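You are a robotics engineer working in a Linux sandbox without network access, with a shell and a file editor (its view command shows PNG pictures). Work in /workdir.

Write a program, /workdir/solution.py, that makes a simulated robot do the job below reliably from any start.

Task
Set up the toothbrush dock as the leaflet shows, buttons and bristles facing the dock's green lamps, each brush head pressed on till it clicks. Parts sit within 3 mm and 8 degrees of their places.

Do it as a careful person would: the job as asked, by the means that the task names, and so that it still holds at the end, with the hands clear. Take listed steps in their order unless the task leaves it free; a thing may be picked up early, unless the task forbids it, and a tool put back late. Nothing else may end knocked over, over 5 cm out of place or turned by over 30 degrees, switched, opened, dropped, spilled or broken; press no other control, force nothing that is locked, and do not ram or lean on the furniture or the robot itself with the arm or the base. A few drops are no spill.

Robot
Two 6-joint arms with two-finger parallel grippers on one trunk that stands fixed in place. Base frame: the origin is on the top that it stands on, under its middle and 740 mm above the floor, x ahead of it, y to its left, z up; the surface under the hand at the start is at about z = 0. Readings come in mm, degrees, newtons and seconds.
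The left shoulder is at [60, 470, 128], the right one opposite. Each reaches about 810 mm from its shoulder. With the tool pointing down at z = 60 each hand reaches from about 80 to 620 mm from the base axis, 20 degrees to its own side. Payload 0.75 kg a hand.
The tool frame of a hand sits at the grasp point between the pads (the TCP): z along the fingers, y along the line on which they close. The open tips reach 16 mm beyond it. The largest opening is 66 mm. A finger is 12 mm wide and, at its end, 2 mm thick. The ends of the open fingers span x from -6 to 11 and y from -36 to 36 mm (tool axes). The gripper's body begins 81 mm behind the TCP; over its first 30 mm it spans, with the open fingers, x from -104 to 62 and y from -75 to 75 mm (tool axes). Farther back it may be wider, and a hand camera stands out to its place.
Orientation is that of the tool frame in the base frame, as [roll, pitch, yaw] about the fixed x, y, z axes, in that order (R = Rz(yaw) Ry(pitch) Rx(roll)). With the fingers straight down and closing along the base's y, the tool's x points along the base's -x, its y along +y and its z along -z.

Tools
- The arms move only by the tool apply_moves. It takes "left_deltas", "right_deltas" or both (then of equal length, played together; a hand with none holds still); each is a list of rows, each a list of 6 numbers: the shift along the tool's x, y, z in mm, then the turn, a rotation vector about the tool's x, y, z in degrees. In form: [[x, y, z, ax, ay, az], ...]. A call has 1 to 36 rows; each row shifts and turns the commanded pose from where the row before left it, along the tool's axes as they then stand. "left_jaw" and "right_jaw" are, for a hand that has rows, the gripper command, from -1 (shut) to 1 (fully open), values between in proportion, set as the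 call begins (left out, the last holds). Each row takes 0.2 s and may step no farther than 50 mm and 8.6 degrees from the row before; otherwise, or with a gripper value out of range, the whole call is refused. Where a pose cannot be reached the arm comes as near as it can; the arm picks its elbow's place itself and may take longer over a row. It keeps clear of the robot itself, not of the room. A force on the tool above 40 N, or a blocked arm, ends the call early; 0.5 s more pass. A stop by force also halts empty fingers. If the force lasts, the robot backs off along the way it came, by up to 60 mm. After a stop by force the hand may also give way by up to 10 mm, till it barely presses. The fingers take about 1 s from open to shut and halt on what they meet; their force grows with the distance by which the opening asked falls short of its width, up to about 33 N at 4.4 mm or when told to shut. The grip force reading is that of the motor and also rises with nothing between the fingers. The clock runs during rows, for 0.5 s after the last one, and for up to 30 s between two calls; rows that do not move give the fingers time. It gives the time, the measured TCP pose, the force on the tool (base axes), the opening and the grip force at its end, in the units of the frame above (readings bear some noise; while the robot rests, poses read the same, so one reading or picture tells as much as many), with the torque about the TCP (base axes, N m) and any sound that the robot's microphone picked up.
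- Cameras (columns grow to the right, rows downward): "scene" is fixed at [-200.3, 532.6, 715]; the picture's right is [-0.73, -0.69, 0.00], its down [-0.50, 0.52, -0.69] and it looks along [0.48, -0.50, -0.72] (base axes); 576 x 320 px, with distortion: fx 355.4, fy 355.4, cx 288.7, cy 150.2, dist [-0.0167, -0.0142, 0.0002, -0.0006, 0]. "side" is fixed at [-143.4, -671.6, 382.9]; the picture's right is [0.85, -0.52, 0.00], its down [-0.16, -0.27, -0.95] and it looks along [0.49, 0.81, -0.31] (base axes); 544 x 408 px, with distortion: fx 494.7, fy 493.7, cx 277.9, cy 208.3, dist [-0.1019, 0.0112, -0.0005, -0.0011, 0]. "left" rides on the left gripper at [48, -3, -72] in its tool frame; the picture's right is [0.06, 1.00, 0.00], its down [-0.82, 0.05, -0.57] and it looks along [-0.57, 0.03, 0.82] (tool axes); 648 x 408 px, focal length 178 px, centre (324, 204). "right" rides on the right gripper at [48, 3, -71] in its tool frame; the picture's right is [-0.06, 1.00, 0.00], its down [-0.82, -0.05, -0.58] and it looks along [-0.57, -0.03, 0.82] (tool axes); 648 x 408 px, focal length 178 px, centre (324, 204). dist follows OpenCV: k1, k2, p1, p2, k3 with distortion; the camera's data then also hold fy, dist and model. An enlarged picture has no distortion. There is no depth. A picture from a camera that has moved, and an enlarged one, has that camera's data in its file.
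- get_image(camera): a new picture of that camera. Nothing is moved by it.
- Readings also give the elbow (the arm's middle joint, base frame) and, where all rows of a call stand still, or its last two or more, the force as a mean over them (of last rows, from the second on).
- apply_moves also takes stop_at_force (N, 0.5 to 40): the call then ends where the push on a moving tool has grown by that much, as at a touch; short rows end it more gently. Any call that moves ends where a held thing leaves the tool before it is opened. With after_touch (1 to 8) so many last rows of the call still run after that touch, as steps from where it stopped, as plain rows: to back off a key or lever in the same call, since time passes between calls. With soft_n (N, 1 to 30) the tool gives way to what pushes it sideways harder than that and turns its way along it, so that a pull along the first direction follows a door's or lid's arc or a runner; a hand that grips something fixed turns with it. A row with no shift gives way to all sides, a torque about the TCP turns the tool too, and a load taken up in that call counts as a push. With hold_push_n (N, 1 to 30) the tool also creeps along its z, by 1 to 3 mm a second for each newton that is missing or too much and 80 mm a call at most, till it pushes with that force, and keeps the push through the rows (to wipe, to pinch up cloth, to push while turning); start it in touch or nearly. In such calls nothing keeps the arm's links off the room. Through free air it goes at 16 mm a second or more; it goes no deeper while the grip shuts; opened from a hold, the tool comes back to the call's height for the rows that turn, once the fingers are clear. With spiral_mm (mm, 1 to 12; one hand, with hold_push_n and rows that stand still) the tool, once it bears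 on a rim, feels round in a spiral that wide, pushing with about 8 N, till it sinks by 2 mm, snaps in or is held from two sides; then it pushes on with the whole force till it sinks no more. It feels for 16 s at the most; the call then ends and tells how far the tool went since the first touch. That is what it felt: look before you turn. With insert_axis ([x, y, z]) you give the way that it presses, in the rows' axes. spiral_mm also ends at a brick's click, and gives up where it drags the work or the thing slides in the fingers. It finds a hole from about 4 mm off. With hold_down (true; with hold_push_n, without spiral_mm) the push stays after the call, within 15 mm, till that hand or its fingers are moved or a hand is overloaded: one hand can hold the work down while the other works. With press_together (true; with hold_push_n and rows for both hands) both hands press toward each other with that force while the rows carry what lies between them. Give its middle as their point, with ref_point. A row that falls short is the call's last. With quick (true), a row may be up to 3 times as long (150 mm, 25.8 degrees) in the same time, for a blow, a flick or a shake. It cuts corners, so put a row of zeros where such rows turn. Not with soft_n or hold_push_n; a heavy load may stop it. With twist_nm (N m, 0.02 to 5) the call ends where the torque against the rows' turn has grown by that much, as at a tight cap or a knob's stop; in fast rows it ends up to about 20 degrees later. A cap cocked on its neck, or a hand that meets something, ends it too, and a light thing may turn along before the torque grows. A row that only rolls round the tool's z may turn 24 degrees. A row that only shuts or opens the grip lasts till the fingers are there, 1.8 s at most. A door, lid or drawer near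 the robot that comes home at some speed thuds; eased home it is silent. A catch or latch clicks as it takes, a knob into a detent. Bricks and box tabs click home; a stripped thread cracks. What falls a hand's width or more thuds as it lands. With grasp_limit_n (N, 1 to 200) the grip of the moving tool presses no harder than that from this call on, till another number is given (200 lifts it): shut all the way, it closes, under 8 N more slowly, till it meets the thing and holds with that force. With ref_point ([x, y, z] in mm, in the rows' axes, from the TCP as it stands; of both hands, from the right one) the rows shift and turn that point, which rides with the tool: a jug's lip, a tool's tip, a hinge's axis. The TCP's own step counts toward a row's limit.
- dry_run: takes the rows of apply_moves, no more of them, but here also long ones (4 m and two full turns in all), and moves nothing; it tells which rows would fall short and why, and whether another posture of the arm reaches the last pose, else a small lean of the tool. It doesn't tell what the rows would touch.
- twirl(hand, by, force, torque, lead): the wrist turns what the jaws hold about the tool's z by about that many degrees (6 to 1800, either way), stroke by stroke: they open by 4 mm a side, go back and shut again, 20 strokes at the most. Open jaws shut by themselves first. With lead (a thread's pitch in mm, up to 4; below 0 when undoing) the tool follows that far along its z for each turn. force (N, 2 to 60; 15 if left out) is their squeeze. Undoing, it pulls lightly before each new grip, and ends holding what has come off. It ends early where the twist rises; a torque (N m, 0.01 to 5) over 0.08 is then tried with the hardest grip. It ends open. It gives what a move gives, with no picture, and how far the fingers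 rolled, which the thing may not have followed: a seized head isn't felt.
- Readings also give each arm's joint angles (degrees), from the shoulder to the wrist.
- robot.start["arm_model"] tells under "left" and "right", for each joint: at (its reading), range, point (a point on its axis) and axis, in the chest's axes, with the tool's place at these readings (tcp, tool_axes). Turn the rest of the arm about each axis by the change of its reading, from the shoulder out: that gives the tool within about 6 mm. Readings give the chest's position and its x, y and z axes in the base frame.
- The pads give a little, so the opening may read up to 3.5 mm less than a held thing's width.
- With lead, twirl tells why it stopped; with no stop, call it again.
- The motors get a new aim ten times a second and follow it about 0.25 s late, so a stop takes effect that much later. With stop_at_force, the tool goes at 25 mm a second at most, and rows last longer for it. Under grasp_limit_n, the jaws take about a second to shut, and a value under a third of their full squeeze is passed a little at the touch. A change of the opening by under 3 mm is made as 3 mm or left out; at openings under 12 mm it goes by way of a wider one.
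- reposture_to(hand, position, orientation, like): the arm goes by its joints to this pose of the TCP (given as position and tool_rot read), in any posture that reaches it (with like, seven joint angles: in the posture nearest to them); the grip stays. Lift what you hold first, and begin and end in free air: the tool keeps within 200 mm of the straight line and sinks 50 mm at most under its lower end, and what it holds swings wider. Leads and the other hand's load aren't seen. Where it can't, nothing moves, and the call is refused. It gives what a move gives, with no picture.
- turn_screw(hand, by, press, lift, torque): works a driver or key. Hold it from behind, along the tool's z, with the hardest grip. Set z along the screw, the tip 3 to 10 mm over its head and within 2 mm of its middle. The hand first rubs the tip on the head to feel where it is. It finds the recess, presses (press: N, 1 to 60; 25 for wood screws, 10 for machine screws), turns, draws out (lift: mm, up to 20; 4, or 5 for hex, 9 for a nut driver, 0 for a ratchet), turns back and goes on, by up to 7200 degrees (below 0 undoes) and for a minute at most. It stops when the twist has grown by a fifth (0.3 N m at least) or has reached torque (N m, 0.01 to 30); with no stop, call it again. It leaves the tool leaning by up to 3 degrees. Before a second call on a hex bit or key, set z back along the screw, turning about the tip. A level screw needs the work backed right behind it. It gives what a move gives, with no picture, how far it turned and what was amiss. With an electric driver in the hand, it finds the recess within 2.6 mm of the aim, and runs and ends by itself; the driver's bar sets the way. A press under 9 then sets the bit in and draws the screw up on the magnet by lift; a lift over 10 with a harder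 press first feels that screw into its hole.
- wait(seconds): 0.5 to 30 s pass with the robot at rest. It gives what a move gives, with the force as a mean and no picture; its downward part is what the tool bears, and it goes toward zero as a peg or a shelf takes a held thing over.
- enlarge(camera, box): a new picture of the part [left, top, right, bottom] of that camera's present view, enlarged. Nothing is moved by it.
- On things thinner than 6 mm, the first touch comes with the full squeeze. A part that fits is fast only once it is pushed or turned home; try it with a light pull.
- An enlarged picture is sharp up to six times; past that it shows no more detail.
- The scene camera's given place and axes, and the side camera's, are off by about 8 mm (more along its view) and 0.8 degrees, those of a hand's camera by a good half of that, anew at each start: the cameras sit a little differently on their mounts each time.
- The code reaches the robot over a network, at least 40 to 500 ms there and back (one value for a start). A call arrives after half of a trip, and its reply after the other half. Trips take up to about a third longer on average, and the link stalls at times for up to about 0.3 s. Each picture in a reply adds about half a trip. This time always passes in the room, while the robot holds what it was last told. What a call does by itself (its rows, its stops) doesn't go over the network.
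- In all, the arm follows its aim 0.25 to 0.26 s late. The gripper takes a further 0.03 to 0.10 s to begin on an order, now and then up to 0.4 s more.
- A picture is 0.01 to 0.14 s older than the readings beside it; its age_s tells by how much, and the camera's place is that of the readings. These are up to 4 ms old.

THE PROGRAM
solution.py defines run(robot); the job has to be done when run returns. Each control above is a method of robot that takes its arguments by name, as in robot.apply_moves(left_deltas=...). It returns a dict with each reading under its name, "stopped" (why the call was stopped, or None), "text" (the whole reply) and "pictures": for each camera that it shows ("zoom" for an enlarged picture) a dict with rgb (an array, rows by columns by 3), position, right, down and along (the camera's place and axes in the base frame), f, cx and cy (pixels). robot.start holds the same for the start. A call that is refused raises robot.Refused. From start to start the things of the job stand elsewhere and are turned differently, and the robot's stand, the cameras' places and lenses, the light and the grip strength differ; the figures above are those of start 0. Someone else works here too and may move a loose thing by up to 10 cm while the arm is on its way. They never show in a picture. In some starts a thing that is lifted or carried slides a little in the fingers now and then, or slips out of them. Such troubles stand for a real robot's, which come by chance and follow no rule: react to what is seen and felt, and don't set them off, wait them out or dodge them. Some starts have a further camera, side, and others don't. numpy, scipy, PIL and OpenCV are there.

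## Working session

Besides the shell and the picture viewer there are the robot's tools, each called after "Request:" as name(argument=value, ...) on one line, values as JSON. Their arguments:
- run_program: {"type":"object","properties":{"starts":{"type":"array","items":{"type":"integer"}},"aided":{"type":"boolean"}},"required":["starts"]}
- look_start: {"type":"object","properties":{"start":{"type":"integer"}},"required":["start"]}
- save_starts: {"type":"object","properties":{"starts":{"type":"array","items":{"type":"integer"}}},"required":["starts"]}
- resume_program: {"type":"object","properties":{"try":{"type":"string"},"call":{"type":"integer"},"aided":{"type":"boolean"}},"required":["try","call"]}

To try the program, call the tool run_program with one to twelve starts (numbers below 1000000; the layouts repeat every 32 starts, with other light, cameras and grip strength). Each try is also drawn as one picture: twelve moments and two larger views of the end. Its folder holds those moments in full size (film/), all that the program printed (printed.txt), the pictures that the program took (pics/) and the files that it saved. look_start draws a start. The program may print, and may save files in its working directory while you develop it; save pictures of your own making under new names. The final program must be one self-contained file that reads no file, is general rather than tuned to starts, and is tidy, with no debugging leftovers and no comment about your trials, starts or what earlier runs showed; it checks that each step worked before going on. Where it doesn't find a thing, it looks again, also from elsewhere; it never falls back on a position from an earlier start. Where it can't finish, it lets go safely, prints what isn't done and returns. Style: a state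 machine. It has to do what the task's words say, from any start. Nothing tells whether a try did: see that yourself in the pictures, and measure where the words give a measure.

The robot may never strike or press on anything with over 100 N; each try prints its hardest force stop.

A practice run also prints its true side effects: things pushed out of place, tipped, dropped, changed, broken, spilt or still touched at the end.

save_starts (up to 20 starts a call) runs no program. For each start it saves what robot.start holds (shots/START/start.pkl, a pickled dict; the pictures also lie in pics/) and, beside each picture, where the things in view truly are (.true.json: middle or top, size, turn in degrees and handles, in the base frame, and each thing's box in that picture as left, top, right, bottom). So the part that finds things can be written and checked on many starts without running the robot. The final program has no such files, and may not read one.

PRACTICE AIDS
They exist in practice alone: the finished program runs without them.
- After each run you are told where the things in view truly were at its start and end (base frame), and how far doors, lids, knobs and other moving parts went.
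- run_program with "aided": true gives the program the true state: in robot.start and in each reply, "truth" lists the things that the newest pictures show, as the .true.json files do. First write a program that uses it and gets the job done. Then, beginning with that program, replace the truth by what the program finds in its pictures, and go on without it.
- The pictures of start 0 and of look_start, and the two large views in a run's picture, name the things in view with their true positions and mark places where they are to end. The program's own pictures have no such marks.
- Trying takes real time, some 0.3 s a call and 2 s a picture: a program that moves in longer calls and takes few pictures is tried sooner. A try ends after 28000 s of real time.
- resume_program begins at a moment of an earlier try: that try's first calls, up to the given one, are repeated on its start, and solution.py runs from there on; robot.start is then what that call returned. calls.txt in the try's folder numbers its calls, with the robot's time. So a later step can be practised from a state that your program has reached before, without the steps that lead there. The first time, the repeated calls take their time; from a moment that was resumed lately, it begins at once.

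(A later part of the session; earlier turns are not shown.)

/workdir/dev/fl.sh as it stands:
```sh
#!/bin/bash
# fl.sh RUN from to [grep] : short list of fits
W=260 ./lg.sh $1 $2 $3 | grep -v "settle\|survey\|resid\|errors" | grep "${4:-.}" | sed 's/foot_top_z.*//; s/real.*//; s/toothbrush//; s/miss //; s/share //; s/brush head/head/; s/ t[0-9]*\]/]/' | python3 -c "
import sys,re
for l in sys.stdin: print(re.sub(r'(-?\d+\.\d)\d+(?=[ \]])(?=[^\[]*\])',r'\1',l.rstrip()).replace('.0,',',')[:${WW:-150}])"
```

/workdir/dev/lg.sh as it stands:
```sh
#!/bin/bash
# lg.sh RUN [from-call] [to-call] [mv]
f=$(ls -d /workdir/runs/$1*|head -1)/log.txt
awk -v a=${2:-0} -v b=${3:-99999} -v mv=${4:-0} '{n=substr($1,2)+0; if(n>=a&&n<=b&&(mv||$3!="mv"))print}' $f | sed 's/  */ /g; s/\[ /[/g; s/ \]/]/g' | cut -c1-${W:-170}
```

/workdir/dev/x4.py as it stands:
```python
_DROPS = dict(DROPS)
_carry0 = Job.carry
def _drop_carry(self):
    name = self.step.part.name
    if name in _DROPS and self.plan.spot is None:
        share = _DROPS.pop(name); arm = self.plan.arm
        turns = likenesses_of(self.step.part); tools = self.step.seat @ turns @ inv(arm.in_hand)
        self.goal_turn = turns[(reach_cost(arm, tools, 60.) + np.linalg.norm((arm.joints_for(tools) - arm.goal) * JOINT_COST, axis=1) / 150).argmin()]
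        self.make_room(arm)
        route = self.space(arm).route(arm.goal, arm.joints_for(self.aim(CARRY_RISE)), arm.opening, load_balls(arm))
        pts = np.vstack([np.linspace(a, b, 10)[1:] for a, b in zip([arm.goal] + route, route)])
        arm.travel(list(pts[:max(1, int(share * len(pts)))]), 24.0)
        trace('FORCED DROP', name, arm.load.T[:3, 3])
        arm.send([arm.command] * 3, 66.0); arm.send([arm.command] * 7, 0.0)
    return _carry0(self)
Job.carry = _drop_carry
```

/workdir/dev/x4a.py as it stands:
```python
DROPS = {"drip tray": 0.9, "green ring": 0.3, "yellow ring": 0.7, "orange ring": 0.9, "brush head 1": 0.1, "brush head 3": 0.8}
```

```bash
cd /workdir/dev; cat m4_parts.py; cat dg.sh; cat build.py
```

```text
from m3_edge import *  # BUILD-DROP
# ---------------------------------------------------------------- the things of the job (mm; buttons, bristles and lamps face -y)

FACING_FRONT = spin(0, 90.0)
DOCK_TOP, POST_PITCH, POST_Y, POST_TOP = 24.0, 60.0, 5.4, 42.0
TRAY_FLOOR = 4.0
SHOULDER_TOP, COLLAR_TOP, SHAFT_TOP = 140.2, 149.3, 175.0
BRUSH_TOP = 255.0   # of a finished brush on the dock
BRUSHES = ((PINK, YELLOW), (BLACK, GREEN), (TEAL, ORANGE))   # handle and ring, from the left as the lamps face you
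COLOUR_NAMES = {PINK: "pink", BLACK: "black", TEAL: "teal", YELLOW: "yellow", GREEN: "green", ORANGE: "orange"}


def dock_shape():
    shape = Shape().box((200, 85, 22), (0, 0, DOCK_TOP - 11), ROUNDED, 4, 6.55)
    for k in (-1, 0, 1):
        shape.patch((15.8, 3.84), pose((k * POST_PITCH, -31, DOCK_TOP + 0.2)), LAMP, 1.5)
    return shape


def tray_shape():
    shape = Shape().box((172, 56, 16), (0, 0, 8), SLATE, 4, 1.0, solid=False).patch((166.7, 50.7), pose((0, 0, 15.55)), WHITE, 4, hollow=True)
    for k in (-1, 0, 1):
        shape.circle(5.45, TRAY_FLOOR, (0, 1), (-1, 0), SLATE, 28, marking=True, frame=pose((k * POST_PITCH, 0, 0)))
    for k in (-1, 1):
        shape.solid(box_corners((171.4, 1.9, 15.4), (0, k * 26.75, 8))).solid(box_corners((1.9, 55.4, 15.4), (k * 84.75, 0, 8)))
    return shape.solid(box_corners((171.4, 55.4, 3.4), (0, 0, 2)))


def handle_shape(colour, panel=True):
    shape = Shape().turned([(12.0, 0), (13.9, 3), (13.9, 30), (14.0, 60), (13.9, 90), (13.25, 115), (11.85, 139), (10.6, SHOULDER_TOP)], colour, 2.5, 32)
    shape.thin_below(85.0, 0 if colour == BLACK else 1)   # seen from above, its glossy flanks mirror what lies around
    shape.turned([(6.55, SHOULDER_TOP), (6.55, COLLAR_TOP - 1.1), (5.45, COLLAR_TOP)], WHITE, 1.7)
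    shape.turned([(2.04, COLLAR_TOP), (2.04, SHAFT_TOP - 0.6), (1.44, SHAFT_TOP)], STEEL, 1.7, 12)
    if panel:
        shape.box((10.55, 5, 61.5), (0, -12, 81.3), WHITE, 2, 0.8)
        for side in (-1, 1):
            for (y0, z0), (y1, z1) in (((-12.8, 53), (-12.7, 90)), ((-12.7, 90), (-12.15, 110))):
                shape.line((side * 5.275, y0, z0), (side * 5.275, y1, z1), (side, 0, 0), (0, -1, 0), colour, 2, marking=True)
        shape.circle(4.55, 15.1, (0, 1), (1, 0), BUTTON, 16, marking=True, frame=pose((0, 0, 100.3), FACING_FRONT))
    return shape


def ring_shape(colour):
    shape = Shape().turned([(11.05, 0), (11.5, 0.45), (11.5, 8.55), (11.05, 9)], colour, 1.6, 56)
    shape.bore = radius, low, high = 6.92, 0.85, 8.15
    shape.circle(radius + low, 9, (0, 1), (-1, 1), colour, 40)
    return shape.circle(radius, high, (-1, 1), (-1, 0), colour, 40).circle(radius, low, (-1, 0), (-1, -1), colour, 40)


def head_shape():
    shape = Shape(plain=True).turned([(7.7, 0), (7.7, 6.5), (7.52, 14.5), (6.8, 24.5), (5.73, 35.5), (4.25, 47.5), (3.55, 56.5), (3.6, 65.5)], SHADED, 2)
    cup = pose((0, 0, 71), FACING_FRONT)
    return shape.turned([(4.4, -3.6), (6.55, -1.5), (6.55, 3.9)], SHADED, 1.3, frame=cup).turned([(6.0, 3.9), (6.0, 11.35)], SHADED, 1.3, frame=cup)


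def finger_shape(width):
    """Both fingers in the tool's frame at an opening."""
    shape = Shape()
    for s in (-1, 1):
        y = s * (width / 2 - 0.08)
        front, back, outer = np.array([8.6, y, 16]), np.array([-1.4, y, 16]), np.array([8.6, y + s * 1.75, 16])
        rise_front, rise_back = np.array([0.201, s * 0.448, -1]), np.array([-0.359, s * 0.101, -1])
        shape.line(outer + rise_front, outer + 22 * rise_front, (1, 0, -0.3), (0, s, 1), BLACK, 0.7, marking=True)
        shape.line(front - (0.7, 0, 0), back + (0.7, 0, 0), (0, -s * 0.3, -1), (0, -s, 1), BLACK, 0.4, marking=True)
        shape.line(back + rise_back, back + 40 * rise_back, (1, 0, 0), (-0.3, -s, 0), BLACK, 1.2, marking=True)
    return shape


def finger_hull(width, side):
    return np.array([(x, side * (width / 2 + y), 16 - up) for up in (0, 85)
                     for x in (-1.4 - 0.36 * up, 8.6 + 0.2 * up) for y in (0.1 * up, 1.75 + 0.45 * up)])


def finger_cover(width):
    """What the fingers hide from the hand's camera, in the tool's frame."""
    return Shape().solid(finger_hull(width, -1)).solid(finger_hull(width, 1))


def balls_along(a, b, radius, count):
    return np.column_stack([np.linspace(a, b, count), np.full(count, radius)])


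def around(radius, heights, count):
    a, z = mesh(np.arange(count) * 2 * np.pi / count, heights)
    return np.column_stack([radius * np.cos(a), radius * np.sin(a), z])


def slab_probes(size, z):
    """Points on a flat thing and points just beside it."""
    x, y = mesh(np.linspace(-1, 1, 8) * (size[0] / 2 - 9), np.linspace(-1, 1, 3) * (size[1] / 2 - 9))
    inner = np.column_stack([x, y, 0 * x + z])
    x, y = np.hstack([mesh(np.linspace(-0.85, 0.85, 7), (-1, 1)), mesh((-1, 1), np.linspace(-0.6, 0.6, 4))])
    return inner, np.column_stack([x * (size[0] / 2 + 14), y * (size[1] / 2 + 14), 0 * x + size[2] / 2])


class Thing:
    """Something on the table: how it looks, the room it takes (boxes, rods and balls) and where it is."""

    def __init__(self, name, kind, shape, stuff, size, probes, boxes=None, rods=(), balls=np.zeros((0, 4))):
        self.name, self.kind, self.shape, self.stuff, self.size = name, kind, shape, stuff, np.array(size, float)
        self.inner, self.outer = probes
        self.middle = self.size * UP / 2
        self.boxes = [(pose(self.middle), self.size / 2)] if boxes is None else boxes
        self.rods, self.balls = rods, balls
        self.T = None          # pose, while it is known
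        self.was = None        # its pose before it was lost
        self.misses = 0        # searches in a row that did not find it
        self.fell_at = None    # where it left the fingers, if it did
        self.faced = True      # whether it is known where its front is
        self.faceless = None   # of a handle: its shape while that isn't known
        self.level = None      # its height, while it stands upright on something known
        self.rests_on = None   # the thing that carries it, if it isn't the table
        self.riders = {}       # the things that sit fast on it, with their poses in its frame
        self.mark = None       # its number in the calibration
        self.last_view = None  # the arm that last measured it, and its joint angles then
        self.holder = None     # the holder that it comes in
        self.slots = []        # of a holder: where its parts stand

    @property
    def top(self):
        return min(self.size[2] + (5.0 if self.was is None else self.was[2, 3]), BRUSH_TOP)

    @property
    def rides(self):
        return self.rests_on is not None and self in self.rests_on.riders

    @property
    def pieces(self):
        return [(self, EYE)] + list(self.riders.items())

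    @property
    def whole(self):
        return Stack([(piece.shape if piece.faced else piece.faceless, offset) for piece, offset in self.pieces])

    def bounds(self, margin=0.0):
        """Corners of a box round the thing and its riders."""
        size = np.append(self.size[:2], max(offset[2, 3] + piece.size[2] for piece, offset in self.pieces))
        return box_corners(size + 2 * margin, size * UP / 2)

    def put(self, T):
        for piece, offset in self.pieces:
            piece.T = T @ offset


def make_dock():
    size = (200, 85, DOCK_TOP)
    posts = [((k * POST_PITCH, POST_Y, 20), (k * POST_PITCH, POST_Y, POST_TOP - 4.5), 4.5) for k in (-1, 0, 1)]
    return Thing("dock", "dock", dock_shape(), WHITE, size, slab_probes(size, DOCK_TOP), rods=posts)


def make_tray():
    size = (172, 56, 16)
    x, y = mesh(np.linspace(-78, 78, 9), (-20, 0, 20))
    walls = [(pose((0, k * 26.8, 8)), np.array([86, 1.2, 8])) for k in (-1, 1)] + [(pose((k * 84.8, 0, 8)), np.array([1.2, 28, 8])) for k in (-1, 1)]
    return Thing("drip tray", "tray", tray_shape(), SLATE, size, slab_probes(size, 8), walls, balls=np.column_stack([x, y, 0 * x + 8, 0 * x + 8]))


def make_handle(colour):
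    probes = around(3, np.linspace(22, 130, 8), 2), np.vstack([around(26, (40, 85, 125), 6), around(4, (-22, 172), 3)])
    handle = Thing(COLOUR_NAMES[colour] + " handle", "handle", handle_shape(colour), colour, (28, 28, SHAFT_TOP), probes, [],
                   [((0, 0, 14), (0, 0, 128), 14), ((0, 0, 140), (0, 0, 170), 5)], balls_along((0, 0, 14), (0, 0, 130), 14, 8))
    handle.faced, handle.faceless = False, handle_shape(colour, panel=False)
    return handle


def make_ring(colour):
    return Thing(COLOUR_NAMES[colour] + " ring", "ring", ring_shape(colour), colour, (23, 23, 9), (around(9.2, [6], 10), around(21, [4], 10)), [],
                 [((0, 0, -2), (0, 0, -1), 11.5)], np.column_stack([around(7, [4.5], 6), np.full(6, 4.5)]))


def make_head(number):
    probes = around(1, np.linspace(5, 70, 9), 2), np.vstack([around(18, (10, 35, 60), 6), around(3, (-13, 90), 3)])
    return Thing(f"brush head {number}", "head", head_shape(), WHITE, (15.4, 15.4, 77.5), probes, [],
                 [((0, 0, 8), (0, 0, 61), 7.5), ((0, 0, 70.5), (0, -5, 70.5), 7.5)], balls_along((0, 0, 8), (0, -2, 69.5), 8, 5))


def make_holder(name, size, pitch, level, peg_top=0.0):
    holder = Thing(name, "holder", Shape().box(size, (0, 0, size[2] / 2), WOOD, 4, 1.0), WOOD, size, slab_probes(size, size[2]),
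                   rods=[((k * pitch, 0, 0), (k * pitch, 0, peg_top - 2), 2) for k in (-1, 0, 1) if peg_top])
    holder.slots = [pose((k * pitch, 0, level)) for k in (-1, 0, 1)]
    return holder


def make_holders():
    return make_holder("handle block", (200, 56, 24), 65, 5), make_holder("peg board", (170, 50, 12), 55, 12, 28)


def make_leaflet():
    face = pose((0, -48, 132.5), spin(0, 90 - np.degrees(np.arctan2(96, 265))))
    shape = Shape().patch((420, 282), face, WHITE, 8).solid(np.array([(x, y, z) for x in (-210, 210) for y, z in ((-95, 0), (96, 0), (0, 264))]))
    x, y = mesh(np.linspace(-198, 198, 9), (-130, -90, -30, 40))
    inner = carry(face, np.column_stack([x, y, 0 * x]))
    x, y = np.hstack([mesh(np.linspace(-200, 200, 9), [-162]), mesh((-232, 232), (-135, -115, -95, -70))])
    boxes = [(face @ pose((0, 0, -10)), np.array([210, 141, 10])), (pose((0, 48, 132.5)), np.array([210, 48, 132.5]))]
    return Thing("leaflet", "leaflet", shape, WHITE, (420, 193, 265), (inner, carry(face, np.column_stack([x, y, 0 * x]))), boxes)


def make_pole():
    """The pole between the arms, which is part of the robot."""
    foot, knee = np.array([0.0, 0, 108]), np.array([-156.0, -5, 573])
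    shape = Shape().turned([(52, 0), (52, 112)], BLACK, 200, 4).turned([(25, 0), (25, 490)], BLACK, 900, 4, pose(foot, swing(UP, knee - foot)))
    pole = Thing("pole", "pole", shape, BLACK, (330, 104, 580), (None, None), [], [((0, 0, 0), (0, 0, 66), 54), (foot, knee, 28)])
    pole.T = EYE
    return pole


#!/bin/bash
# digest: dg.sh RUN [from to]
f=$(ls -d /workdir/runs/$1*|head -1)/log.txt
awk -v a=${2:-0} -v b=${3:-99999} '{n=substr($1,2)+0} /^\[/{ok=(n>=a&&n<=b)} ok' $f | grep -E "PLAN|LOST|INTERRUPTED|BUG|Error|FORCED|judge.*False|guesses|thud|survey.*None" | sed -E 's/array|[][()]//g; s/ +/ /g; s/\., /,/g; s/, /,/g' | cut -c1-${W:-150}
import sys,re
final='final' in sys.argv; extra=[a for a in sys.argv[1:] if a.endswith('.py')]
mods=['m1_kin','m2_shape','m3_edge','m4_parts','m5_arm','m6_space','m7_eyes','m8_job']
top,body=[],[]
for m in mods:
    for l in open(f'/workdir/dev/{m}.py').read().rstrip().split('\n')+['','']:
        if l.endswith('# BUILD-DROP') or (final and l.endswith('# DEV')): continue
        if l.endswith('# BUILD-TOP'): top.append(l.replace('  # BUILD-TOP','')); continue
        body.append(l)
top=sorted(set(top),key=lambda l:('scipy' in l,'enum' not in l and 'contextlib' not in l,l))
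head=open('/workdir/dev/head.txt').read()
src=head+'\n'.join(top)+'\n\n'+'\n'.join(body).rstrip()+'\n'
if not final:
    src=src.replace('    Job(robot).run()','    Job(_Spy(robot)).run()')+'\n'+open('/workdir/dev/dev_trace.py').read()
    for a in sys.argv[1:]:
        if '@' in a:
            import glob
            r,n=a.split('@'); src+=f"\ndef run(robot): _resume(robot, '{glob.glob('/workdir/runs/'+r+'*')[0]}/st/{n}.pkl')\n"
    for e in extra: src+='\n'+open('/workdir/dev/'+e).read()
else: src=src.replace(' as trouble:',':')
compile(src,'solution.py','exec'); open('/workdir/solution.py','w').write(src); print(len(src.splitlines()),'lines')
```

```bash
cd /workdir/dev; python3 build.py x4a.py x4.py; W=200 ./lg.sh 028_start10 117 126 1 | head -60
```

```text
2460 lines
[117 t214] guesses drip tray [(1.4, array([208., -158., 0., 0., 0., 96.])), (0.85, array([201., -123., 0., 0., 0., 96.])), (0.71, array([208., -193., 0., 0., 0., 96.]))]
[117 t214] guesses drip tray [(1.48, array([203., -164., 0., 0., 0., 96.])), (0.83, array([189., -129., 0., 0., 0., 96.])), (0.69, array([210., -199., 0., 0., 0., 96.]))]
[118 t217] mv r 6 [253. -269. 193.] err [-0.25 -0.43 -0.34 -0.04 0.21 -0.16] cmd [-0.35 -1.18 0.04 0.24 -0.17 -0.32] q [45. -15. 112. 3. 82. 40.] F [1. 2. 1.] w 65.9 
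[119 t217] fit 28 drip tray r share 0.57 n 158 miss 0.44 sur 3.7 f 574 moved [24.65 4.43 -5.52 0.09 1.13 0.09] true [204.0, -160.0, 15.0] 96 tilt=7 foot_top_z=[0.0, 29.0]
[119 t217] survey dock [124.7 -212.7 0.] -82.6 0.0 off [-2.3 -0.7] 0.4
[119 t217] survey leaflet [588.6 -30.4 -10.2] -92.2 1.7 off [-2. 6.7] 0.8
[119 t217] survey peg board [387.6 -123.1 0.] 92.8 0.0 off [-3.4 -0.1] 179.8
[119 t217] survey handle block [421.5 316.9 0.] 77.7 0.0 off [-3.5 0.9] 179.7
[119 t217] survey drip tray [203. -175. -5.5] 96.1 1.1 off [-1. -14.8] 0.1
[119 t217] survey black handle [435.7 381. 2.3] -102.3 0.3 off [-3.2 2.4] 21.7
[119 t217] survey pink handle [407.5 254. 3.6] -102.3 0.2 off [-3.2 2.1] -14.3
[119 t217] survey teal handle [421.9 317.4 3.3] -102.5 0.0 off [-3.1 1.4] -8.5
[119 t217] survey green ring [212.9 -244.4 -0.9] -0.0 0.1 off [-5.1 -0.4] 14.0
[119 t217] survey yellow ring [213.6 -175.9 -0.4] -0.0 0.1 off [-16.4 -1.9] 28.0
[119 t217] survey orange ring [293.1 -164.3 -0.2] -0.0 0.1 off [-2.9 -1.3] -91.0
[119 t217] survey brush head 1 [390.3 -178.6 12.4] -87.4 0.2 off [-0.6 0.3] -0.4
[119 t217] survey brush head 2 [386.6 -124.1 12.7] -87.3 0.2 off [-2.3 -0.3] -0.3
[119 t217] survey brush head 3 [384.9 -69.2 13.] -86.9 0.2 off [-1.2 -0.2] 0.1
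[119 t217] errors [0.17 -0.1 -0.38 -0.01 -0.03 -0.01 -0.15 0.5 -0.39 1.35 1.85 -3.03 0. 0. -0. 0.03 0.02 0. -0.03 -0.02 -0.08 -0.03 0.03 -0.09]
[119 t217] errors [-0.12 0.08 0.02 -0.15 -0.04 0.05 0.93 0.21 0.09 -2.16 0.34 -1.69 0. -0.04 -0.01 0.01 0.01 0. -0.01 0.06 0.01 0.01 0.06 -0.02]
[119 t217] resid r 0 [54. -4. 91. 1. 110. 33.] [0.06 0.18 0.35 0.46 -0.13 0.03]
[119 t217] resid r 0 [50. -2. 90. 25. 96. -125.] [0.06 -0.07 -0.17 -0.01 0.08 -0.01]
[119 t217] resid r 0 [-1. -39. 116. 13. 105. -7.] [-0.07 0.08 0.07 -0.03 0.01 -0.02]
[119 t217] resid r 0 [62. -35. 109. -0. 115. -124.] [-0.08 0.04 -0.04 -0.07 0.03 -0.]
[119 t217] resid l 0 [-67. 42. 26. -28. 103. 80.] [-0.05 0.01 0.1 -0.03 0.08 -0.06]
[119 t217] resid l 0 [-61. -0. 75. -7. 73. -158.] [0.09 0.13 -0.3 -0.23 0.01 0.]
[119 t217] resid l 0 [-56. 15. 60. -32. 114. -82.] [-0.1 -0.11 -0. -0.19 0. 0.03]
[119 t217] resid l 0 [-71. -5. 88. -8. 87. 114.] [0.43 -0.35 -0.25 -0.09 -0.13 0.]
[119 t217] resid r 1 [48. 24. 50. 6. 96. -123.] [-0.01 -0.01 -0.04 -0.12 -0.12 -0.01]
[119 t217] resid l 2 [-29. -1. 88. 5. 87. -13.] [0.03 0.01 0.15 0.03 0.13 -0.02]
[119 t217] STATE CHOOSE drip tray real 108 cpu 17
[119 t217] PLAN drip tray right cost 31.0 lean 1 q [56. 7. 126. 1. 48. 143.] spot [240. -385. 0. -0. -0. -150.]
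[119 t217] STATE PICK drip tray real 108 cpu 18
[120 t222] mv r 15 [233. -212. 70.] err [-0.13 -0.87 -0.28 0.51 0.11 -0.27] cmd [-0.03 -0.12 0.1 0.23 -0.27 -0.11] q [56. 0. 121. 1. 60. 143.] F [-0. 0. 2.] w 20.4 
[121 t222] fit 29 drip tray r share 0.65 n 96 miss 0.53 sur 2.9 f 323 moved [4.01 2.81 1.94 1.05 0.07 -0.21] true [204.0, -160.0, 15.0] 96 tilt=7 foot_top_z=[0.0, 29.0]
[122 t224] mv r 5 [231. -206. 28.] err [0.11 -0.17 0.53 -0.18 -0.95 0.42] cmd [0.21 0.58 0.91 0.1 -1.33 0.26] q [56. 6. 124. 3. 52. 142.] F [-1. -3. 18.] w 20.8 
[123 t225] mv r 4 [232. -204. 29.] err [-0.03 1.51 0.82 0.05 -1.52 0.26] cmd [0.14 2.16 1.52 0.23 -2.46 0.35] q [56. 6. 124. 2. 51. 142.] F [-1. -1. 8.] w 20.8 stopped in row 4 (right hand): the force
[123 t225] TEXT stops so far: 1, the hardest at 51 N | stopped in row 4 (right hand): the force on the tool passed its limit at 51 N (the readings are from after the stop); the commanded pose is now t
[123 t225] INTERRUPTED stopped in row 4 (right hand): the force on the tool passed its limit at 51 N (the readings are from after the stop); the commanded pose is now the measured one
[123 t225] STATE RECOVER drip tray real 112 cpu 18
[124 t228] mv r 9 [234. -205. 120.] err [0.31 -0.07 0.36 0.16 -0.71 -0.05] cmd [0.21 -0.82 -0.02 -0.12 -0.33 0.11] q [56. -3. 115. 2. 69. 142.] F [0. 0. -1.] w 20.4 stops so far: 1, the hardest at 51 
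[124 t228] TEXT stops so far: 1, the hardest at 51 N
[124 t228] STATE CHOOSE drip tray real 113 cpu 18
[124 t228] PLAN drip tray right cost 31.0 lean 2 q [63. 17. 110. 3. 54. -30.] spot [310. -350. 0. -0. -0. -120.]
[124 t228] STATE PICK drip tray real 113 cpu 18
[125 t234] mv r 27 [222. -127. 71.] err [-0.18 -0.69 0.07 -0.34 0.65 0.01] cmd [-0.08 0.06 -0.31 -0.06 0.27 -0.15] q [63. 12. 106. 3. 64. -30.] F [-0. -1. 0.] w 20.4 stops so far: 1, the hardest at 51
[125 t234] TEXT stops so far: 1, the hardest at 51 N
[126 t234] fit 30 drip tray r share 0.82 n 106 miss 0.70 sur 6.3 f 324 moved [1.98 -1.85 5.58 1.1 0.15 0.39] true [205.0, -157.0, 15.0] 96 tilt=7 foot_top_z=[0.0, 29.0]
```

Request:
run_program(starts=[10,11,14], aided=true)

```text
start 10: the program ran to its end; ended at 673 s after 326 calls; force stops 0; side effects: none; picture: runs/029_start10/film.png
truly, at the start (base frame, mm): toothbrush dock middle [127.0, -212.0, 21.0], turned -83.0 degrees; drip tray middle [358.0, 85.0, 8.0], turned -121.0 degrees; pink toothbrush handle middle [411.0, 252.0, 93.0], turned -88.0 degrees; yellow name ring middle [217.0, -175.0, 5.0], turned -28.0 degrees; black toothbrush handle middle [439.0, 379.0, 93.0], turned -124.0 degrees; green name ring middle [216.0, -244.0, 5.0], turned -14.0 degrees; teal toothbrush handle middle [425.0, 316.0, 93.0], turned -94.0 degrees; orange name ring middle [296.0, -163.0, 5.0], turned 91.0 degrees; brush head middle [386.0, -69.0, 50.0], turned -87.0 degrees; brush head middle [389.0, -124.0, 50.0], turned -87.0 degrees; brush head middle [391.0, -179.0, 50.0], turned -87.0 degrees; peg board middle [391.0, -123.0, 14.0], turned -87.0 degrees; leaflet middle [593.0, -34.0, 133.0], turned -93.0 degrees; handle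 block middle [425.0, 316.0, 12.0], turned -102.0 degrees
truly, at the end (base frame, mm): toothbrush dock middle [127.0, -212.0, 21.0], turned -83.0 degrees; drip tray middle [292.0, -144.0, 8.0], turned -85.0 degrees; pink toothbrush handle middle [411.0, 252.0, 93.0], turned -88.0 degrees; yellow name ring middle [222.0, -177.0, 5.0], turned -28.0 degrees; black toothbrush handle middle [439.0, 379.0, 93.0], turned -124.0 degrees; green name ring middle [216.0, -244.0, 5.0], turned -14.0 degrees; teal toothbrush handle middle [425.0, 316.0, 93.0], turned -94.0 degrees; orange name ring middle [296.0, -163.0, 5.0], turned 91.0 degrees; brush head middle [386.0, -69.0, 50.0], turned -87.0 degrees; brush head middle [389.0, -124.0, 50.0], turned -87.0 degrees; brush head middle [391.0, -179.0, 50.0], turned -87.0 degrees; handle block middle [425.0, 316.0, 12.0], turned -102.0 degrees
Not in place: drip tray, black handle, pink handle, teal handle, green ring, yellow ring, orange ring, brush head 1, brush head 2, brush head 3

start 11: the program ran to its end; ended at 1179 s after 751 calls; force stops 0; side effects: none; picture: runs/029_start11/film.png
truly, at the start (base frame, mm): toothbrush dock middle [354.0, 120.0, 21.0], turned 102.0 degrees; drip tray middle [226.0, 398.0, 8.0], turned -158.0 degrees; pink toothbrush handle middle [421.0, 346.0, 93.0], turned -91.0 degrees; yellow name ring middle [242.0, 46.0, 5.0], turned -36.0 degrees; black toothbrush handle middle [453.0, 472.0, 93.0], turned -127.0 degrees; green name ring middle [407.0, -262.0, 5.0], turned -85.0 degrees; teal toothbrush handle middle [437.0, 409.0, 93.0], turned -97.0 degrees; orange name ring middle [230.0, -96.0, 5.0], turned 0.0 degrees; brush head middle [373.0,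 -51.0, 50.0], turned -107.0 degrees; brush head middle [356.0, -104.0, 50.0], turned -107.0 degrees; brush head middle [340.0, -156.0, 50.0], turned -107.0 degrees; peg board middle [358.0, -104.0, 14.0], turned -107.0 degrees; handle block middle [437.0, 409.0, 12.0], turned -105.0 degrees; leaflet middle [592.0, 57.0, 133.0], turned -82.0 degrees
truly, at the end (base frame, mm): toothbrush dock middle [353.0, 121.0, 21.0], turned 102.0 degrees; drip tray middle [348.0, 120.0, 32.0], turned -78.0 degrees; pink toothbrush handle middle [360.0, 62.0, 116.0], turned 101.0 degrees; yellow name ring middle [360.0, 62.0, 173.0], turned 176.0 degrees; black toothbrush handle middle [348.0, 120.0, 116.0], turned 103.0 degrees; green name ring middle [348.0, 120.0, 173.0], turned -19.0 degrees; teal toothbrush handle middle [335.0, 179.0, 116.0], turned 102.0 degrees; orange name ring middle [331.0, 143.0, 40.0], turned -86.0 degrees; brush head middle [371.0, -56.0, 50.0], turned -108.0 degrees; brush head middle [362.0, 62.0, 215.0], turned 102.0 degrees; brush head middle [350.0, 120.0, 215.0], turned 101.0 degrees; handle block middle [431.0, 410.0, 12.0], turned -105.0 degrees
Not in place: orange ring, brush head 3

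start 14: the program ran to its end; ended at 941 s after 626 calls; force stops 0; side effects: none; picture: runs/029_start14/film.png
truly, at the start (base frame, mm): toothbrush dock middle [173.0, 139.0, 21.0], turned 128.0 degrees; drip tray middle [226.0, 358.0, 8.0], turned -68.0 degrees; pink toothbrush handle middle [360.0, 290.0, 93.0], turned -100.0 degrees; yellow name ring middle [415.0, 125.0, 5.0], turned 113.0 degrees; black toothbrush handle middle [413.0, 409.0, 93.0], turned -136.0 degrees; green name ring middle [365.0, 50.0, 5.0], turned -96.0 degrees; teal toothbrush handle middle [386.0, 350.0, 93.0], turned -106.0 degrees; orange name ring middle [360.0, 2.0, 5.0], turned -59.0 degrees; brush head middle [249.0, -94.0, 50.0], turned -86.0 degrees; brush head middle [253.0, -149.0, 50.0], turned -86.0 degrees; brush head middle [257.0, -204.0, 50.0], turned -86.0 degrees; handle block middle [386.0, 350.0, 12.0], turned -114.0 degrees; peg board middle [255.0, -149.0, 14.0], turned -86.0 degrees; leaflet middle [590.0, 138.0, 133.0], turned -85.0 degrees
truly, at the end (base frame, mm): toothbrush dock middle [173.0, 139.0, 21.0], turned 128.0 degrees; drip tray middle [169.0, 135.0, 32.0], turned 128.0 degrees; pink toothbrush handle middle [206.0, 89.0, 116.0], turned 128.0 degrees; yellow name ring middle [206.0, 88.0, 173.0], turned 164.0 degrees; black toothbrush handle middle [169.0, 136.0, 116.0], turned 128.0 degrees; green name ring middle [168.0, 136.0, 173.0], turned -42.0 degrees; teal toothbrush handle middle [132.0, 183.0, 116.0], turned 128.0 degrees; orange name ring middle [132.0, 183.0, 173.0], turned 98.0 degrees; brush head middle [249.0, -97.0, 50.0], turned -86.0 degrees; brush head middle [253.0, -152.0, 50.0], turned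 -86.0 degrees; brush head middle [169.0, 140.0, 234.0], turned 154.0 degrees; handle block middle [381.0, 351.0, 12.0], turned -114.0 degrees; peg board middle [255.0, -152.0, 14.0], turned -86.0 degrees
Not in place: brush head 1, brush head 2, brush head 3
```

```bash
cd /workdir/dev; for r in 029_start10 029_start11 029_start14; do echo == $r; W=150 ./dg.sh $r | head -70; done
```

```text
== 029_start10
49 t95 guesses leaflet 1.22,592,-40,0,-0,-0,-94,0.57,724,-40,0,-0,-0,-94,0.44,604,32,0,0,0,-90.
52 t109 guesses peg board 1.97,385,-129,0,0,0,90,1.11,385,-94,0,0,0,90,0.91,385,-171,0,0,0,96.
54 t112 guesses handle block 1.1,413,319,0,0,0,84,0.51,413,284,0,0,0,84,0.28,420,375,0,0,0,90.
57 t122 guesses drip tray 2.27,364,88,0,0,0,60,1.14,343,53,0,0,0,60,0.93,371,123,0,0,0,66.
65 t133 guesses green ring 1.48,216,-245,0,0,0,0.
68 t138 guesses yellow ring 2.19,216,-176,0,0,0,0.
70 t142 guesses orange ring 2.37,294,-164,0,0,0,0.
78 t156 PLAN drip tray right cost 13.3 lean 10 q 61. 55. 42. 2. 73. 5. spot None
95 t181 FORCED DROP drip tray 153.8 -168.64 101.49
97 t185 INTERRUPTED the fingers are empty
113 t209 guesses drip tray 1.75,284,-150,0,0,0,96,1.01,284,-115,0,0,0,102,0.68,277,-73,0,0,0,102.
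121 t227 guesses drip tray 1.91,294,-150,0,0,0,96,1.12,294,-115,0,0,0,96,0.91,301,-192,0,0,0,96.
135 t256 guesses drip tray 1.75,284,-136,0,0,0,96,0.98,284,-171,0,0,0,96,0.6,284,-101,0,0,0,102.
143 t274 guesses drip tray 1.9,294,-136,0,0,0,96,1.19,294,-171,0,0,0,90,0.64,287,-101,0,0,0,96.
161 t314 guesses drip tray 1.69,284,-150,0,0,0,96,1.01,284,-115,0,0,0,102,0.6,277,-80,0,0,0,102.
169 t333 guesses drip tray 1.79,294,-150,0,0,0,96,1.05,294,-115,0,0,0,96,0.94,294,-185,0,0,0,90.
173 t340 survey drip tray None
187 t358 guesses drip tray 1.77,284,-150,0,0,0,96,1.08,284,-115,0,0,0,102,0.69,277,-73,0,0,0,102.
195 t376 guesses drip tray 1.87,294,-150,0,0,0,96,1.12,294,-115,0,0,0,96,0.94,294,-185,0,0,0,90.
213 t417 guesses drip tray 1.7,284,-136,0,0,0,96,0.9,284,-171,0,0,0,96,0.6,284,-101,0,0,0,102.
221 t432 guesses drip tray 1.85,294,-143,0,0,0,96,1.16,294,-178,0,0,0,90,0.85,294,-108,0,0,0,96.
239 t470 guesses drip tray 1.7,284,-150,0,0,0,96,1.03,284,-115,0,0,0,102,0.66,277,-73,0,0,0,102.
247 t492 guesses drip tray 1.78,294,-150,0,0,0,96,1.07,294,-115,0,0,0,96,0.91,294,-185,0,0,0,90.
251 t502 survey drip tray None
265 t521 guesses drip tray 1.77,284,-150,0,0,0,96,1.01,284,-115,0,0,0,102,0.71,277,-73,0,0,0,102.
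273 t539 guesses drip tray 1.92,294,-150,0,0,0,96,1.16,294,-115,0,0,0,96,0.94,301,-192,0,0,0,96.
287 t568 guesses drip tray 1.74,284,-136,0,0,0,96,0.95,284,-171,0,0,0,96,0.61,284,-101,0,0,0,102.
295 t592 guesses drip tray 1.89,294,-143,0,0,0,96,1.15,294,-178,0,0,0,90,0.82,287,-108,0,0,0,90.
313 t637 guesses drip tray 1.71,284,-150,0,0,0,96,0.99,284,-115,0,0,0,102,0.68,277,-73,0,0,0,102.
321 t664 guesses drip tray 1.84,294,-150,0,0,0,90,1.13,294,-115,0,0,0,96,0.93,294,-185,0,0,0,90.
325 t670 survey drip tray None
== 029_start11
47 t90 guesses leaflet 1.37,592,56,0,0,0,-82,0.71,652,104,0,0,0,-58,0.56,724,92,0,0,0,-78.
50 t104 guesses peg board 1.86,350,-108,0,0,0,72,0.89,357,-73,0,0,0,72,0.78,336,-150,0,0,0,78.
53 t114 guesses handle block 0.71,420,410,0,0,0,78,0.14,413,361,0,0,0,78,0.1,427,445,0,0,0,66.
56 t120 guesses drip tray 1.25,217,396,0,0,0,24,0.7,259,410,0,0,0,24,0.63,182,382,0,0,0,18.
64 t131 guesses green ring 2.48,402,-263,0,0,0,0.
67 t141 guesses yellow ring 1.79,234,49,0,0,0,0.
70 t150 guesses orange ring 1.87,222,-95,0,0,0,0.
79 t171 PLAN drip tray left cost 11.5 lean 0 q -25. -18. 153. 1. 41. -48. spot None
89 t190 FORCED DROP drip tray 335.32 154.57 80.23
91 t194 INTERRUPTED the fingers are empty
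106 t215 guesses drip tray 2.24,327,183,39,-17,17,89,1.77,334,151,42,0,0,102,1.34,322,218,32,-25,5,97.
109 t222 PLAN drip tray left cost 14.9 lean 1 q -48. 17. 104. 0. 56. 30. spot None
118 t234 INTERRUPTED the part can't be placed as it is held
131 t252 PLAN drip tray left cost 11.3 lean 0 q -57. -1. 136. 1. 42. -118. spot None
159 t292 PLAN black handle left cost 2.6 lean 0 q -1. 7. 100. 1. 69. 63. spot None
194 t342 PLAN pink handle left cost 2.8 lean 0 q -20. 5. 103. 2. 68. -62. spot None
229 t390 PLAN teal handle left cost 2.8 lean 0 q -10. 5. 103. 2. 68. 35. spot None
257 t426 PLAN green ring right cost 12.1 lean 0 q 31. 20. 105. 2. 54. 12. spot 275. -35. 0. 0. 0. 0.
261 t436 LOST green ring
280 t465 guesses green ring 2.44,431,-321,0,0,0,0.
282 t467 PLAN green ring right cost 12.1 lean 0 q 22. 19. 106. 1. 53. -56. spot 275. -35. 0. 0. 0. 0.
303 t498 PLAN green ring left cost 1.7 lean 0 q -68. 47. 57. 1. 73. 81. spot None
318 t527 FORCED DROP green ring 274.84 4.37 148.2 
319 t529 mv l 3 273. 2. 168. err 0.06 -0.93 0.37 -0.65 -0.53 0.13 cmd 0.17 -1.64 -0.1 -0.35 -0.11 -0.04 q -66. 35. 50. 2. 93. 80. F 2. -5. 1. w 65.9 h
319 t529 TEXT heard: thud
320 t532 INTERRUPTED the fingers are empty
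335 t553 guesses green ring 1.9,281,7,0,0,0,0,1.55,282,1,12,-90,-8,8.
338 t562 PLAN green ring left cost 1.7 lean 0 q -66. 38. 73. 1. 65. 123. spot None
371 t600 PLAN yellow ring left cost 1.8 lean 0 q -69. 29. 90. 1. 58. 100. spot None
383 t618 FORCED DROP yellow ring 326.95 34.93 238.69
384 t620 mv l 3 323. 38. 254. err 0.05 -0.89 0.04 -0.43 -0.57 0.03 cmd 0.14 -0.1 -0.39 -0.13 -0.15 -0.13 q -60. 32. 39. 2. 102. 144. F -2. 3. -2. w 65
384 t620 TEXT heard: thud
385 t623 INTERRUPTED the fingers are empty
400 t645 guesses yellow ring 1.8,277,11,0,0,0,0,1.68,288,5,12,-81,-47,47.
403 t653 PLAN yellow ring left cost 1.8 lean 0 q -66. 38. 73. 1. 65. 53. spot None
432 t685 PLAN orange ring left cost 2.9 lean 10 q -71. 54. 43. -8. 76. -111. spot None
444 t707 FORCED DROP orange ring 317.6 136.22 224.65
446 t711 INTERRUPTED the fingers are empty
461 t729 guesses orange ring 1.42,317,137,37,0,29,0,1.37,325,137,39,-81,-47,47.
464 t738 PLAN black handle left cost 17.0 lean 0 q -52. 18. 80. 1. 78. 73. spot 135. 315. 0. 0. 0. 150.
483 t766 PLAN orange ring left cost 38.2 lean 38 q -42. 41. 70. -20. 97. 40. spot 205. 140. 0. 0. 0. 0.
491 t778 LOST orange ring
511 t815 guesses orange ring 0.48,331,144,28,0,0,0,1.55,331,143,39,-59,-84,84.
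518 t830 PLAN black handle left cost 4.4 lean 0 q -66. -34. 141. 1. 69. 92. spot None
553 t881 LOST orange ring
570 t911 PLAN brush head 1 right cost 11.5 lean 0 q 48. 20. 99. 1. 59. -23. spot 275. -35. 0. 0. 0. 90.
591 t947 PLAN brush head 1 left cost 1.3 lean 0 q -67. 45. 58. 1. 74. -158. spot None
604 t970 FORCED DROP brush head 1 271.84 -28.1 62.33
606 t974 INTERRUPTED the fingers are empty
621 t995 guesses brush head 1 1.54,273,-17,8,-64,77,-77,0.35,310,-19,8,-38,68,-101.
623 t999 PLAN brush head 1 left cost 23.1 lean 30 q -72. 39. 77. 35. 50. -81. spot None
670 t1064 PLAN brush head 2 right cost 12.6 lean 0 q 51. 29. 85. 1. 65. -1. spot 240. 0. 0. 0. 0. 0.
691 t1098 PLAN brush head 2 left cost 2.4 lean 10 q -65. 39. 70. -8. 72. -65. spot None
== 029_start14
49 t81 guesses leaflet 1.31,592,128,0,0,0,-86,1.01,592,200,0,0,0,-82,0.68,592,272,0,0,0,-90.
51 t90 guesses peg board 1.43,252,-150,0,0,0,90,0.71,252,-192,0,0,0,96,0.66,378,333,0,0,0,72.
54 t99 guesses handle block 0.85,385,354,0,0,0,66,0.5,378,319,0,0,0,66,0.27,406,403,0,0,0,66.
57 t106 guesses drip tray 1.36,224,361,0,0,0,114,0.82,245,333,0,0,0,114,0.61,217,396,0,0,0,114.
65 t119 guesses green ring 2.3,366,49,0,0,0,0.
67 t122 guesses yellow ring 2.95,414,127,0,0,0,0.
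69 t125 guesses orange ring 2.35,360,1,0,0,0,0.
78 t141 PLAN drip tray left cost 12.0 lean 0 q -34. -13. 149. 2. 45. -147. spot None
89 t163 FORCED DROP drip tray 184.56 164.48 77.94
91 t167 INTERRUPTED the fingers are empty
106 t186 guesses drip tray 1.97,252,231,0,0,0,132,1.06,224,252,0,0,0,138,0.91,273,203,0,0,0,132.
109 t194 PLAN drip tray left cost 12.0 lean 0 q -53. 5. 127. 1. 48. -8. spot None
142 t235 PLAN black handle left cost 3.0 lean 10 q -6. -1. 111. -7. 64. 51. spot None
177 t283 PLAN pink handle left cost 2.8 lean 0 q -31. 2. 107. 2. 71. -63. spot None
213 t327 PLAN teal handle left cost 4.6 lean 10 q -24. -4. 115. 9. 62. -42. spot None
239 t360 PLAN green ring left cost 2.4 lean 0 q -54. 41. 68. 1. 71. 4. spot None
248 t375 FORCED DROP green ring 298.48 57.52 156.66
249 t377 mv l 3 300. 57. 173. err 0.04 -0.76 -0.16 -0.09 -0.65 -0.02 cmd -0.06 -1.49 0.21 -0.37 -0.25 -0.18 q -60. 24. 68. 0. 88. -6. F -0. 1. -1. w 6
249 t377 TEXT heard: thud
250 t380 INTERRUPTED the fingers are empty
265 t398 guesses green ring 2.09,296,66,0,0,0,0,1.52,296,57,12,-90,-0,-0.
268 t405 PLAN green ring left cost 2.4 lean 0 q -60. 31. 86. 1. 63. -2. spot None
294 t437 PLAN yellow ring left cost 1.7 lean 0 q -45. 36. 77. 2. 67. -6. spot None
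305 t456 FORCED DROP yellow ring 234.52 58.37 236.64
306 t458 mv l 3 236. 59. 252. err 0.12 -0.59 -0.66 -0.57 -0.22 0.18 cmd 0.02 0.17 -0.26 -0.28 0.15 0.34 q -67. 11. 72. 1. 88. -33. F -0. 1. -0. w 65.3
306 t458 TEXT heard: thud
307 t460 INTERRUPTED the fingers are empty
322 t478 guesses yellow ring 2.31,324,-76,0,0,0,0,1.66,325,-70,12,-11,-122,122.
324 t481 PLAN yellow ring left cost 2.5 lean 10 q -63. 53. 46. -2. 72. -164. spot None
356 t523 PLAN orange ring left cost 2.4 lean 10 q -54. 50. 52. -9. 80. -83. spot None
367 t542 FORCED DROP orange ring 149.96 167.74 231.78
368 t544 mv l 3 154. 167. 248. err -0.04 0. -0.51 -0.33 0.17 -0.04 cmd -0.13 -0.75 -0.11 -0.04 -0.23 0.11 q -67. -5. 93. -8. 97. -71. F 1. -3. 1. w 66
368 t544 TEXT heard: thud
369 t547 INTERRUPTED the fingers are empty
384 t565 guesses orange ring 0.14,152,168,28,0,0,0.
387 t571 PLAN teal handle left cost 17.7 lean 10 q -70. -14. 121. -7. 68. -127. spot 205. 385. 0. 0. 0. 0.
397 t587 INTERRUPTED stopped in row 13 left hand: the held thing left the tool; the commanded pose is now the measured one
412 t605 guesses teal handle 0.79,197,277,0,0,0,0.
415 t610 PLAN teal handle left cost 15.5 lean 0 q -53. -20. 131. 1. 69. -145. spot 240. 385. 0. 0. 0. -60.
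434 t638 PLAN black handle left cost 15.8 lean 10 q -69. -4. 111. -4. 65. 33. spot 310. 175. 0. 0. 0. 180.
454 t667 PLAN orange ring left cost 23.8 lean 10 q -68. 5. 122. -11. 56. 108. spot 170. 315. 0. 0. 0. 0.
472 t691 PLAN black handle left cost 3.8 lean 10 q -50. 3. 108. 2. 60. -2. spot None
505 t733 PLAN teal handle left cost 4.9 lean 10 q -30. -20. 132. 5. 78. -162. spot None
533 t771 PLAN orange ring left cost 2.4 lean 10 q -67. -15. 152. 16. 44. 81. spot None
558 t802 PLAN brush head 1 right cost 12.4 lean 0 q 56. 6. 121. -4. 51. -42. spot 310. 0. 0. 0. 0. -30.
578 t833 PLAN brush head 1 left cost 2.2 lean 0 q -62. 42. 64. 1. 75. 146. spot None
590 t859 FORCED DROP brush head 1 307.88 15.35 74.21
592 t863 INTERRUPTED the fingers are empty
607 t887 guesses brush head 1 1.68,306,14,8,-89,-16,16,0.45,293,52,8,-30,110,-110,0.22,285,77,0,0,0,0.
610 t896 PLAN brush head 1 right cost 31.7 lean 10 q 69. 56. 41. -12. 88. 130. spot None
621 t922 INTERRUPTED the part can't be placed as it is held
```

```bash
cd /workdir/dev; WW=175 ./fl.sh 029_start10 113 145; echo; W=150 ./dg.sh 029_start14 607 700; echo;  W=150 ./dg.sh 029_start11 691 800
```

```text
[113] guesses drip tray [(1.75, array([284., -150., 0., 0., 0., 96.])), (1.01, array([284., -115., 0., 0., 0., 102.])), (0.68, array([277., -73., 0., 0., 0., 102.]))]
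[115] fit 28 drip tray r 0.41 n 126 0.30 sur 0.9 f 564 moved [4.8 -5.4 0.7 -0.1 0.0 -1.1] true [292, -144, 8.0] -85 tilt=180
[117] fit 29 drip tray r 0.39 n 122 0.21 sur 1.5 f 594 moved [4.9 -5.9 1.0 0.2 -0.1 -1.1] true [292, -144, 8.0] -85 tilt=180
[119] fit 30 drip tray r 0.18 n 54 0.31 sur 3.3 f 592 moved [-2.8 -2.1 -8.5 0.0 -0.0 -7.1] true [292, -144, 8.0] -85 tilt=180
[121] fit 31 drip tray r 0.20 n 63 0.31 sur 2.6 f 479 moved [-11.7 -4.1 0.7 0.1 0.1 -7.2] true [292, -144, 8.0] -85 tilt=180
[121] guesses drip tray [(1.91, array([294., -150., 0., 0., 0., 96.])), (1.12, array([294., -115., 0., 0., 0., 96.])), (0.91, array([301., -192., 0., 0., 0., 96.]))]
[135] guesses drip tray [(1.75, array([284., -136., 0., 0., 0., 96.])), (0.98, array([284., -171., 0., 0., 0., 96.])), (0.6, array([284., -101., 0., 0., 0., 102.]))]
[137] fit 32 drip tray r 0.29 n 85 0.22 sur 1.6 f 560 moved [5.8 -6.9 0.4 -0.0 -0.0 -1.2] true [292, -144, 8.0] -85 tilt=180
[139] fit 33 drip tray r 0.27 n 80 0.07 sur 1.4 f 648 moved [12.1 -7.7 1.2 0.0 -0.0 -1.1] true [292, -144, 8.0] -85 tilt=180
[141] fit 34 drip tray r 0.26 n 73 0.23 sur 1.5 f 519 moved [-10.3 -0.0 0.6 0.0 0.0 -7.1] true [292, -144, 8.0] -85 tilt=180
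[143] fit 35 drip tray r 0.27 n 76 0.14 sur 2.7 f 481 moved [-12.8 0.4 1.4 0.0 0.1 -7.1] true [292, -144, 8.0] -85 tilt=180
[143] guesses drip tray [(1.9, array([294., -136., 0., 0., 0., 96.])), (1.19, array([294., -171., 0., 0., 0., 90.])), (0.64, array([287., -101., 0., 0., 0., 96.]))]
[145] fit 36 drip tray r 0.31 n 88 0.30 sur 2.5 f 609 moved [16.1 1.2 1.5 -0.0 0.0 -1.1] true [292, -144, 8.0] -85 tilt=180

607 t887 guesses brush head 1 1.68,306,14,8,-89,-16,16,0.45,293,52,8,-30,110,-110,0.22,285,77,0,0,0,0.
610 t896 PLAN brush head 1 right cost 31.7 lean 10 q 69. 56. 41. -12. 88. 130. spot None
621 t922 INTERRUPTED the part can't be placed as it is held

691 t1098 PLAN brush head 2 left cost 2.4 lean 10 q -65. 39. 70. -8. 72. -65. spot None
```

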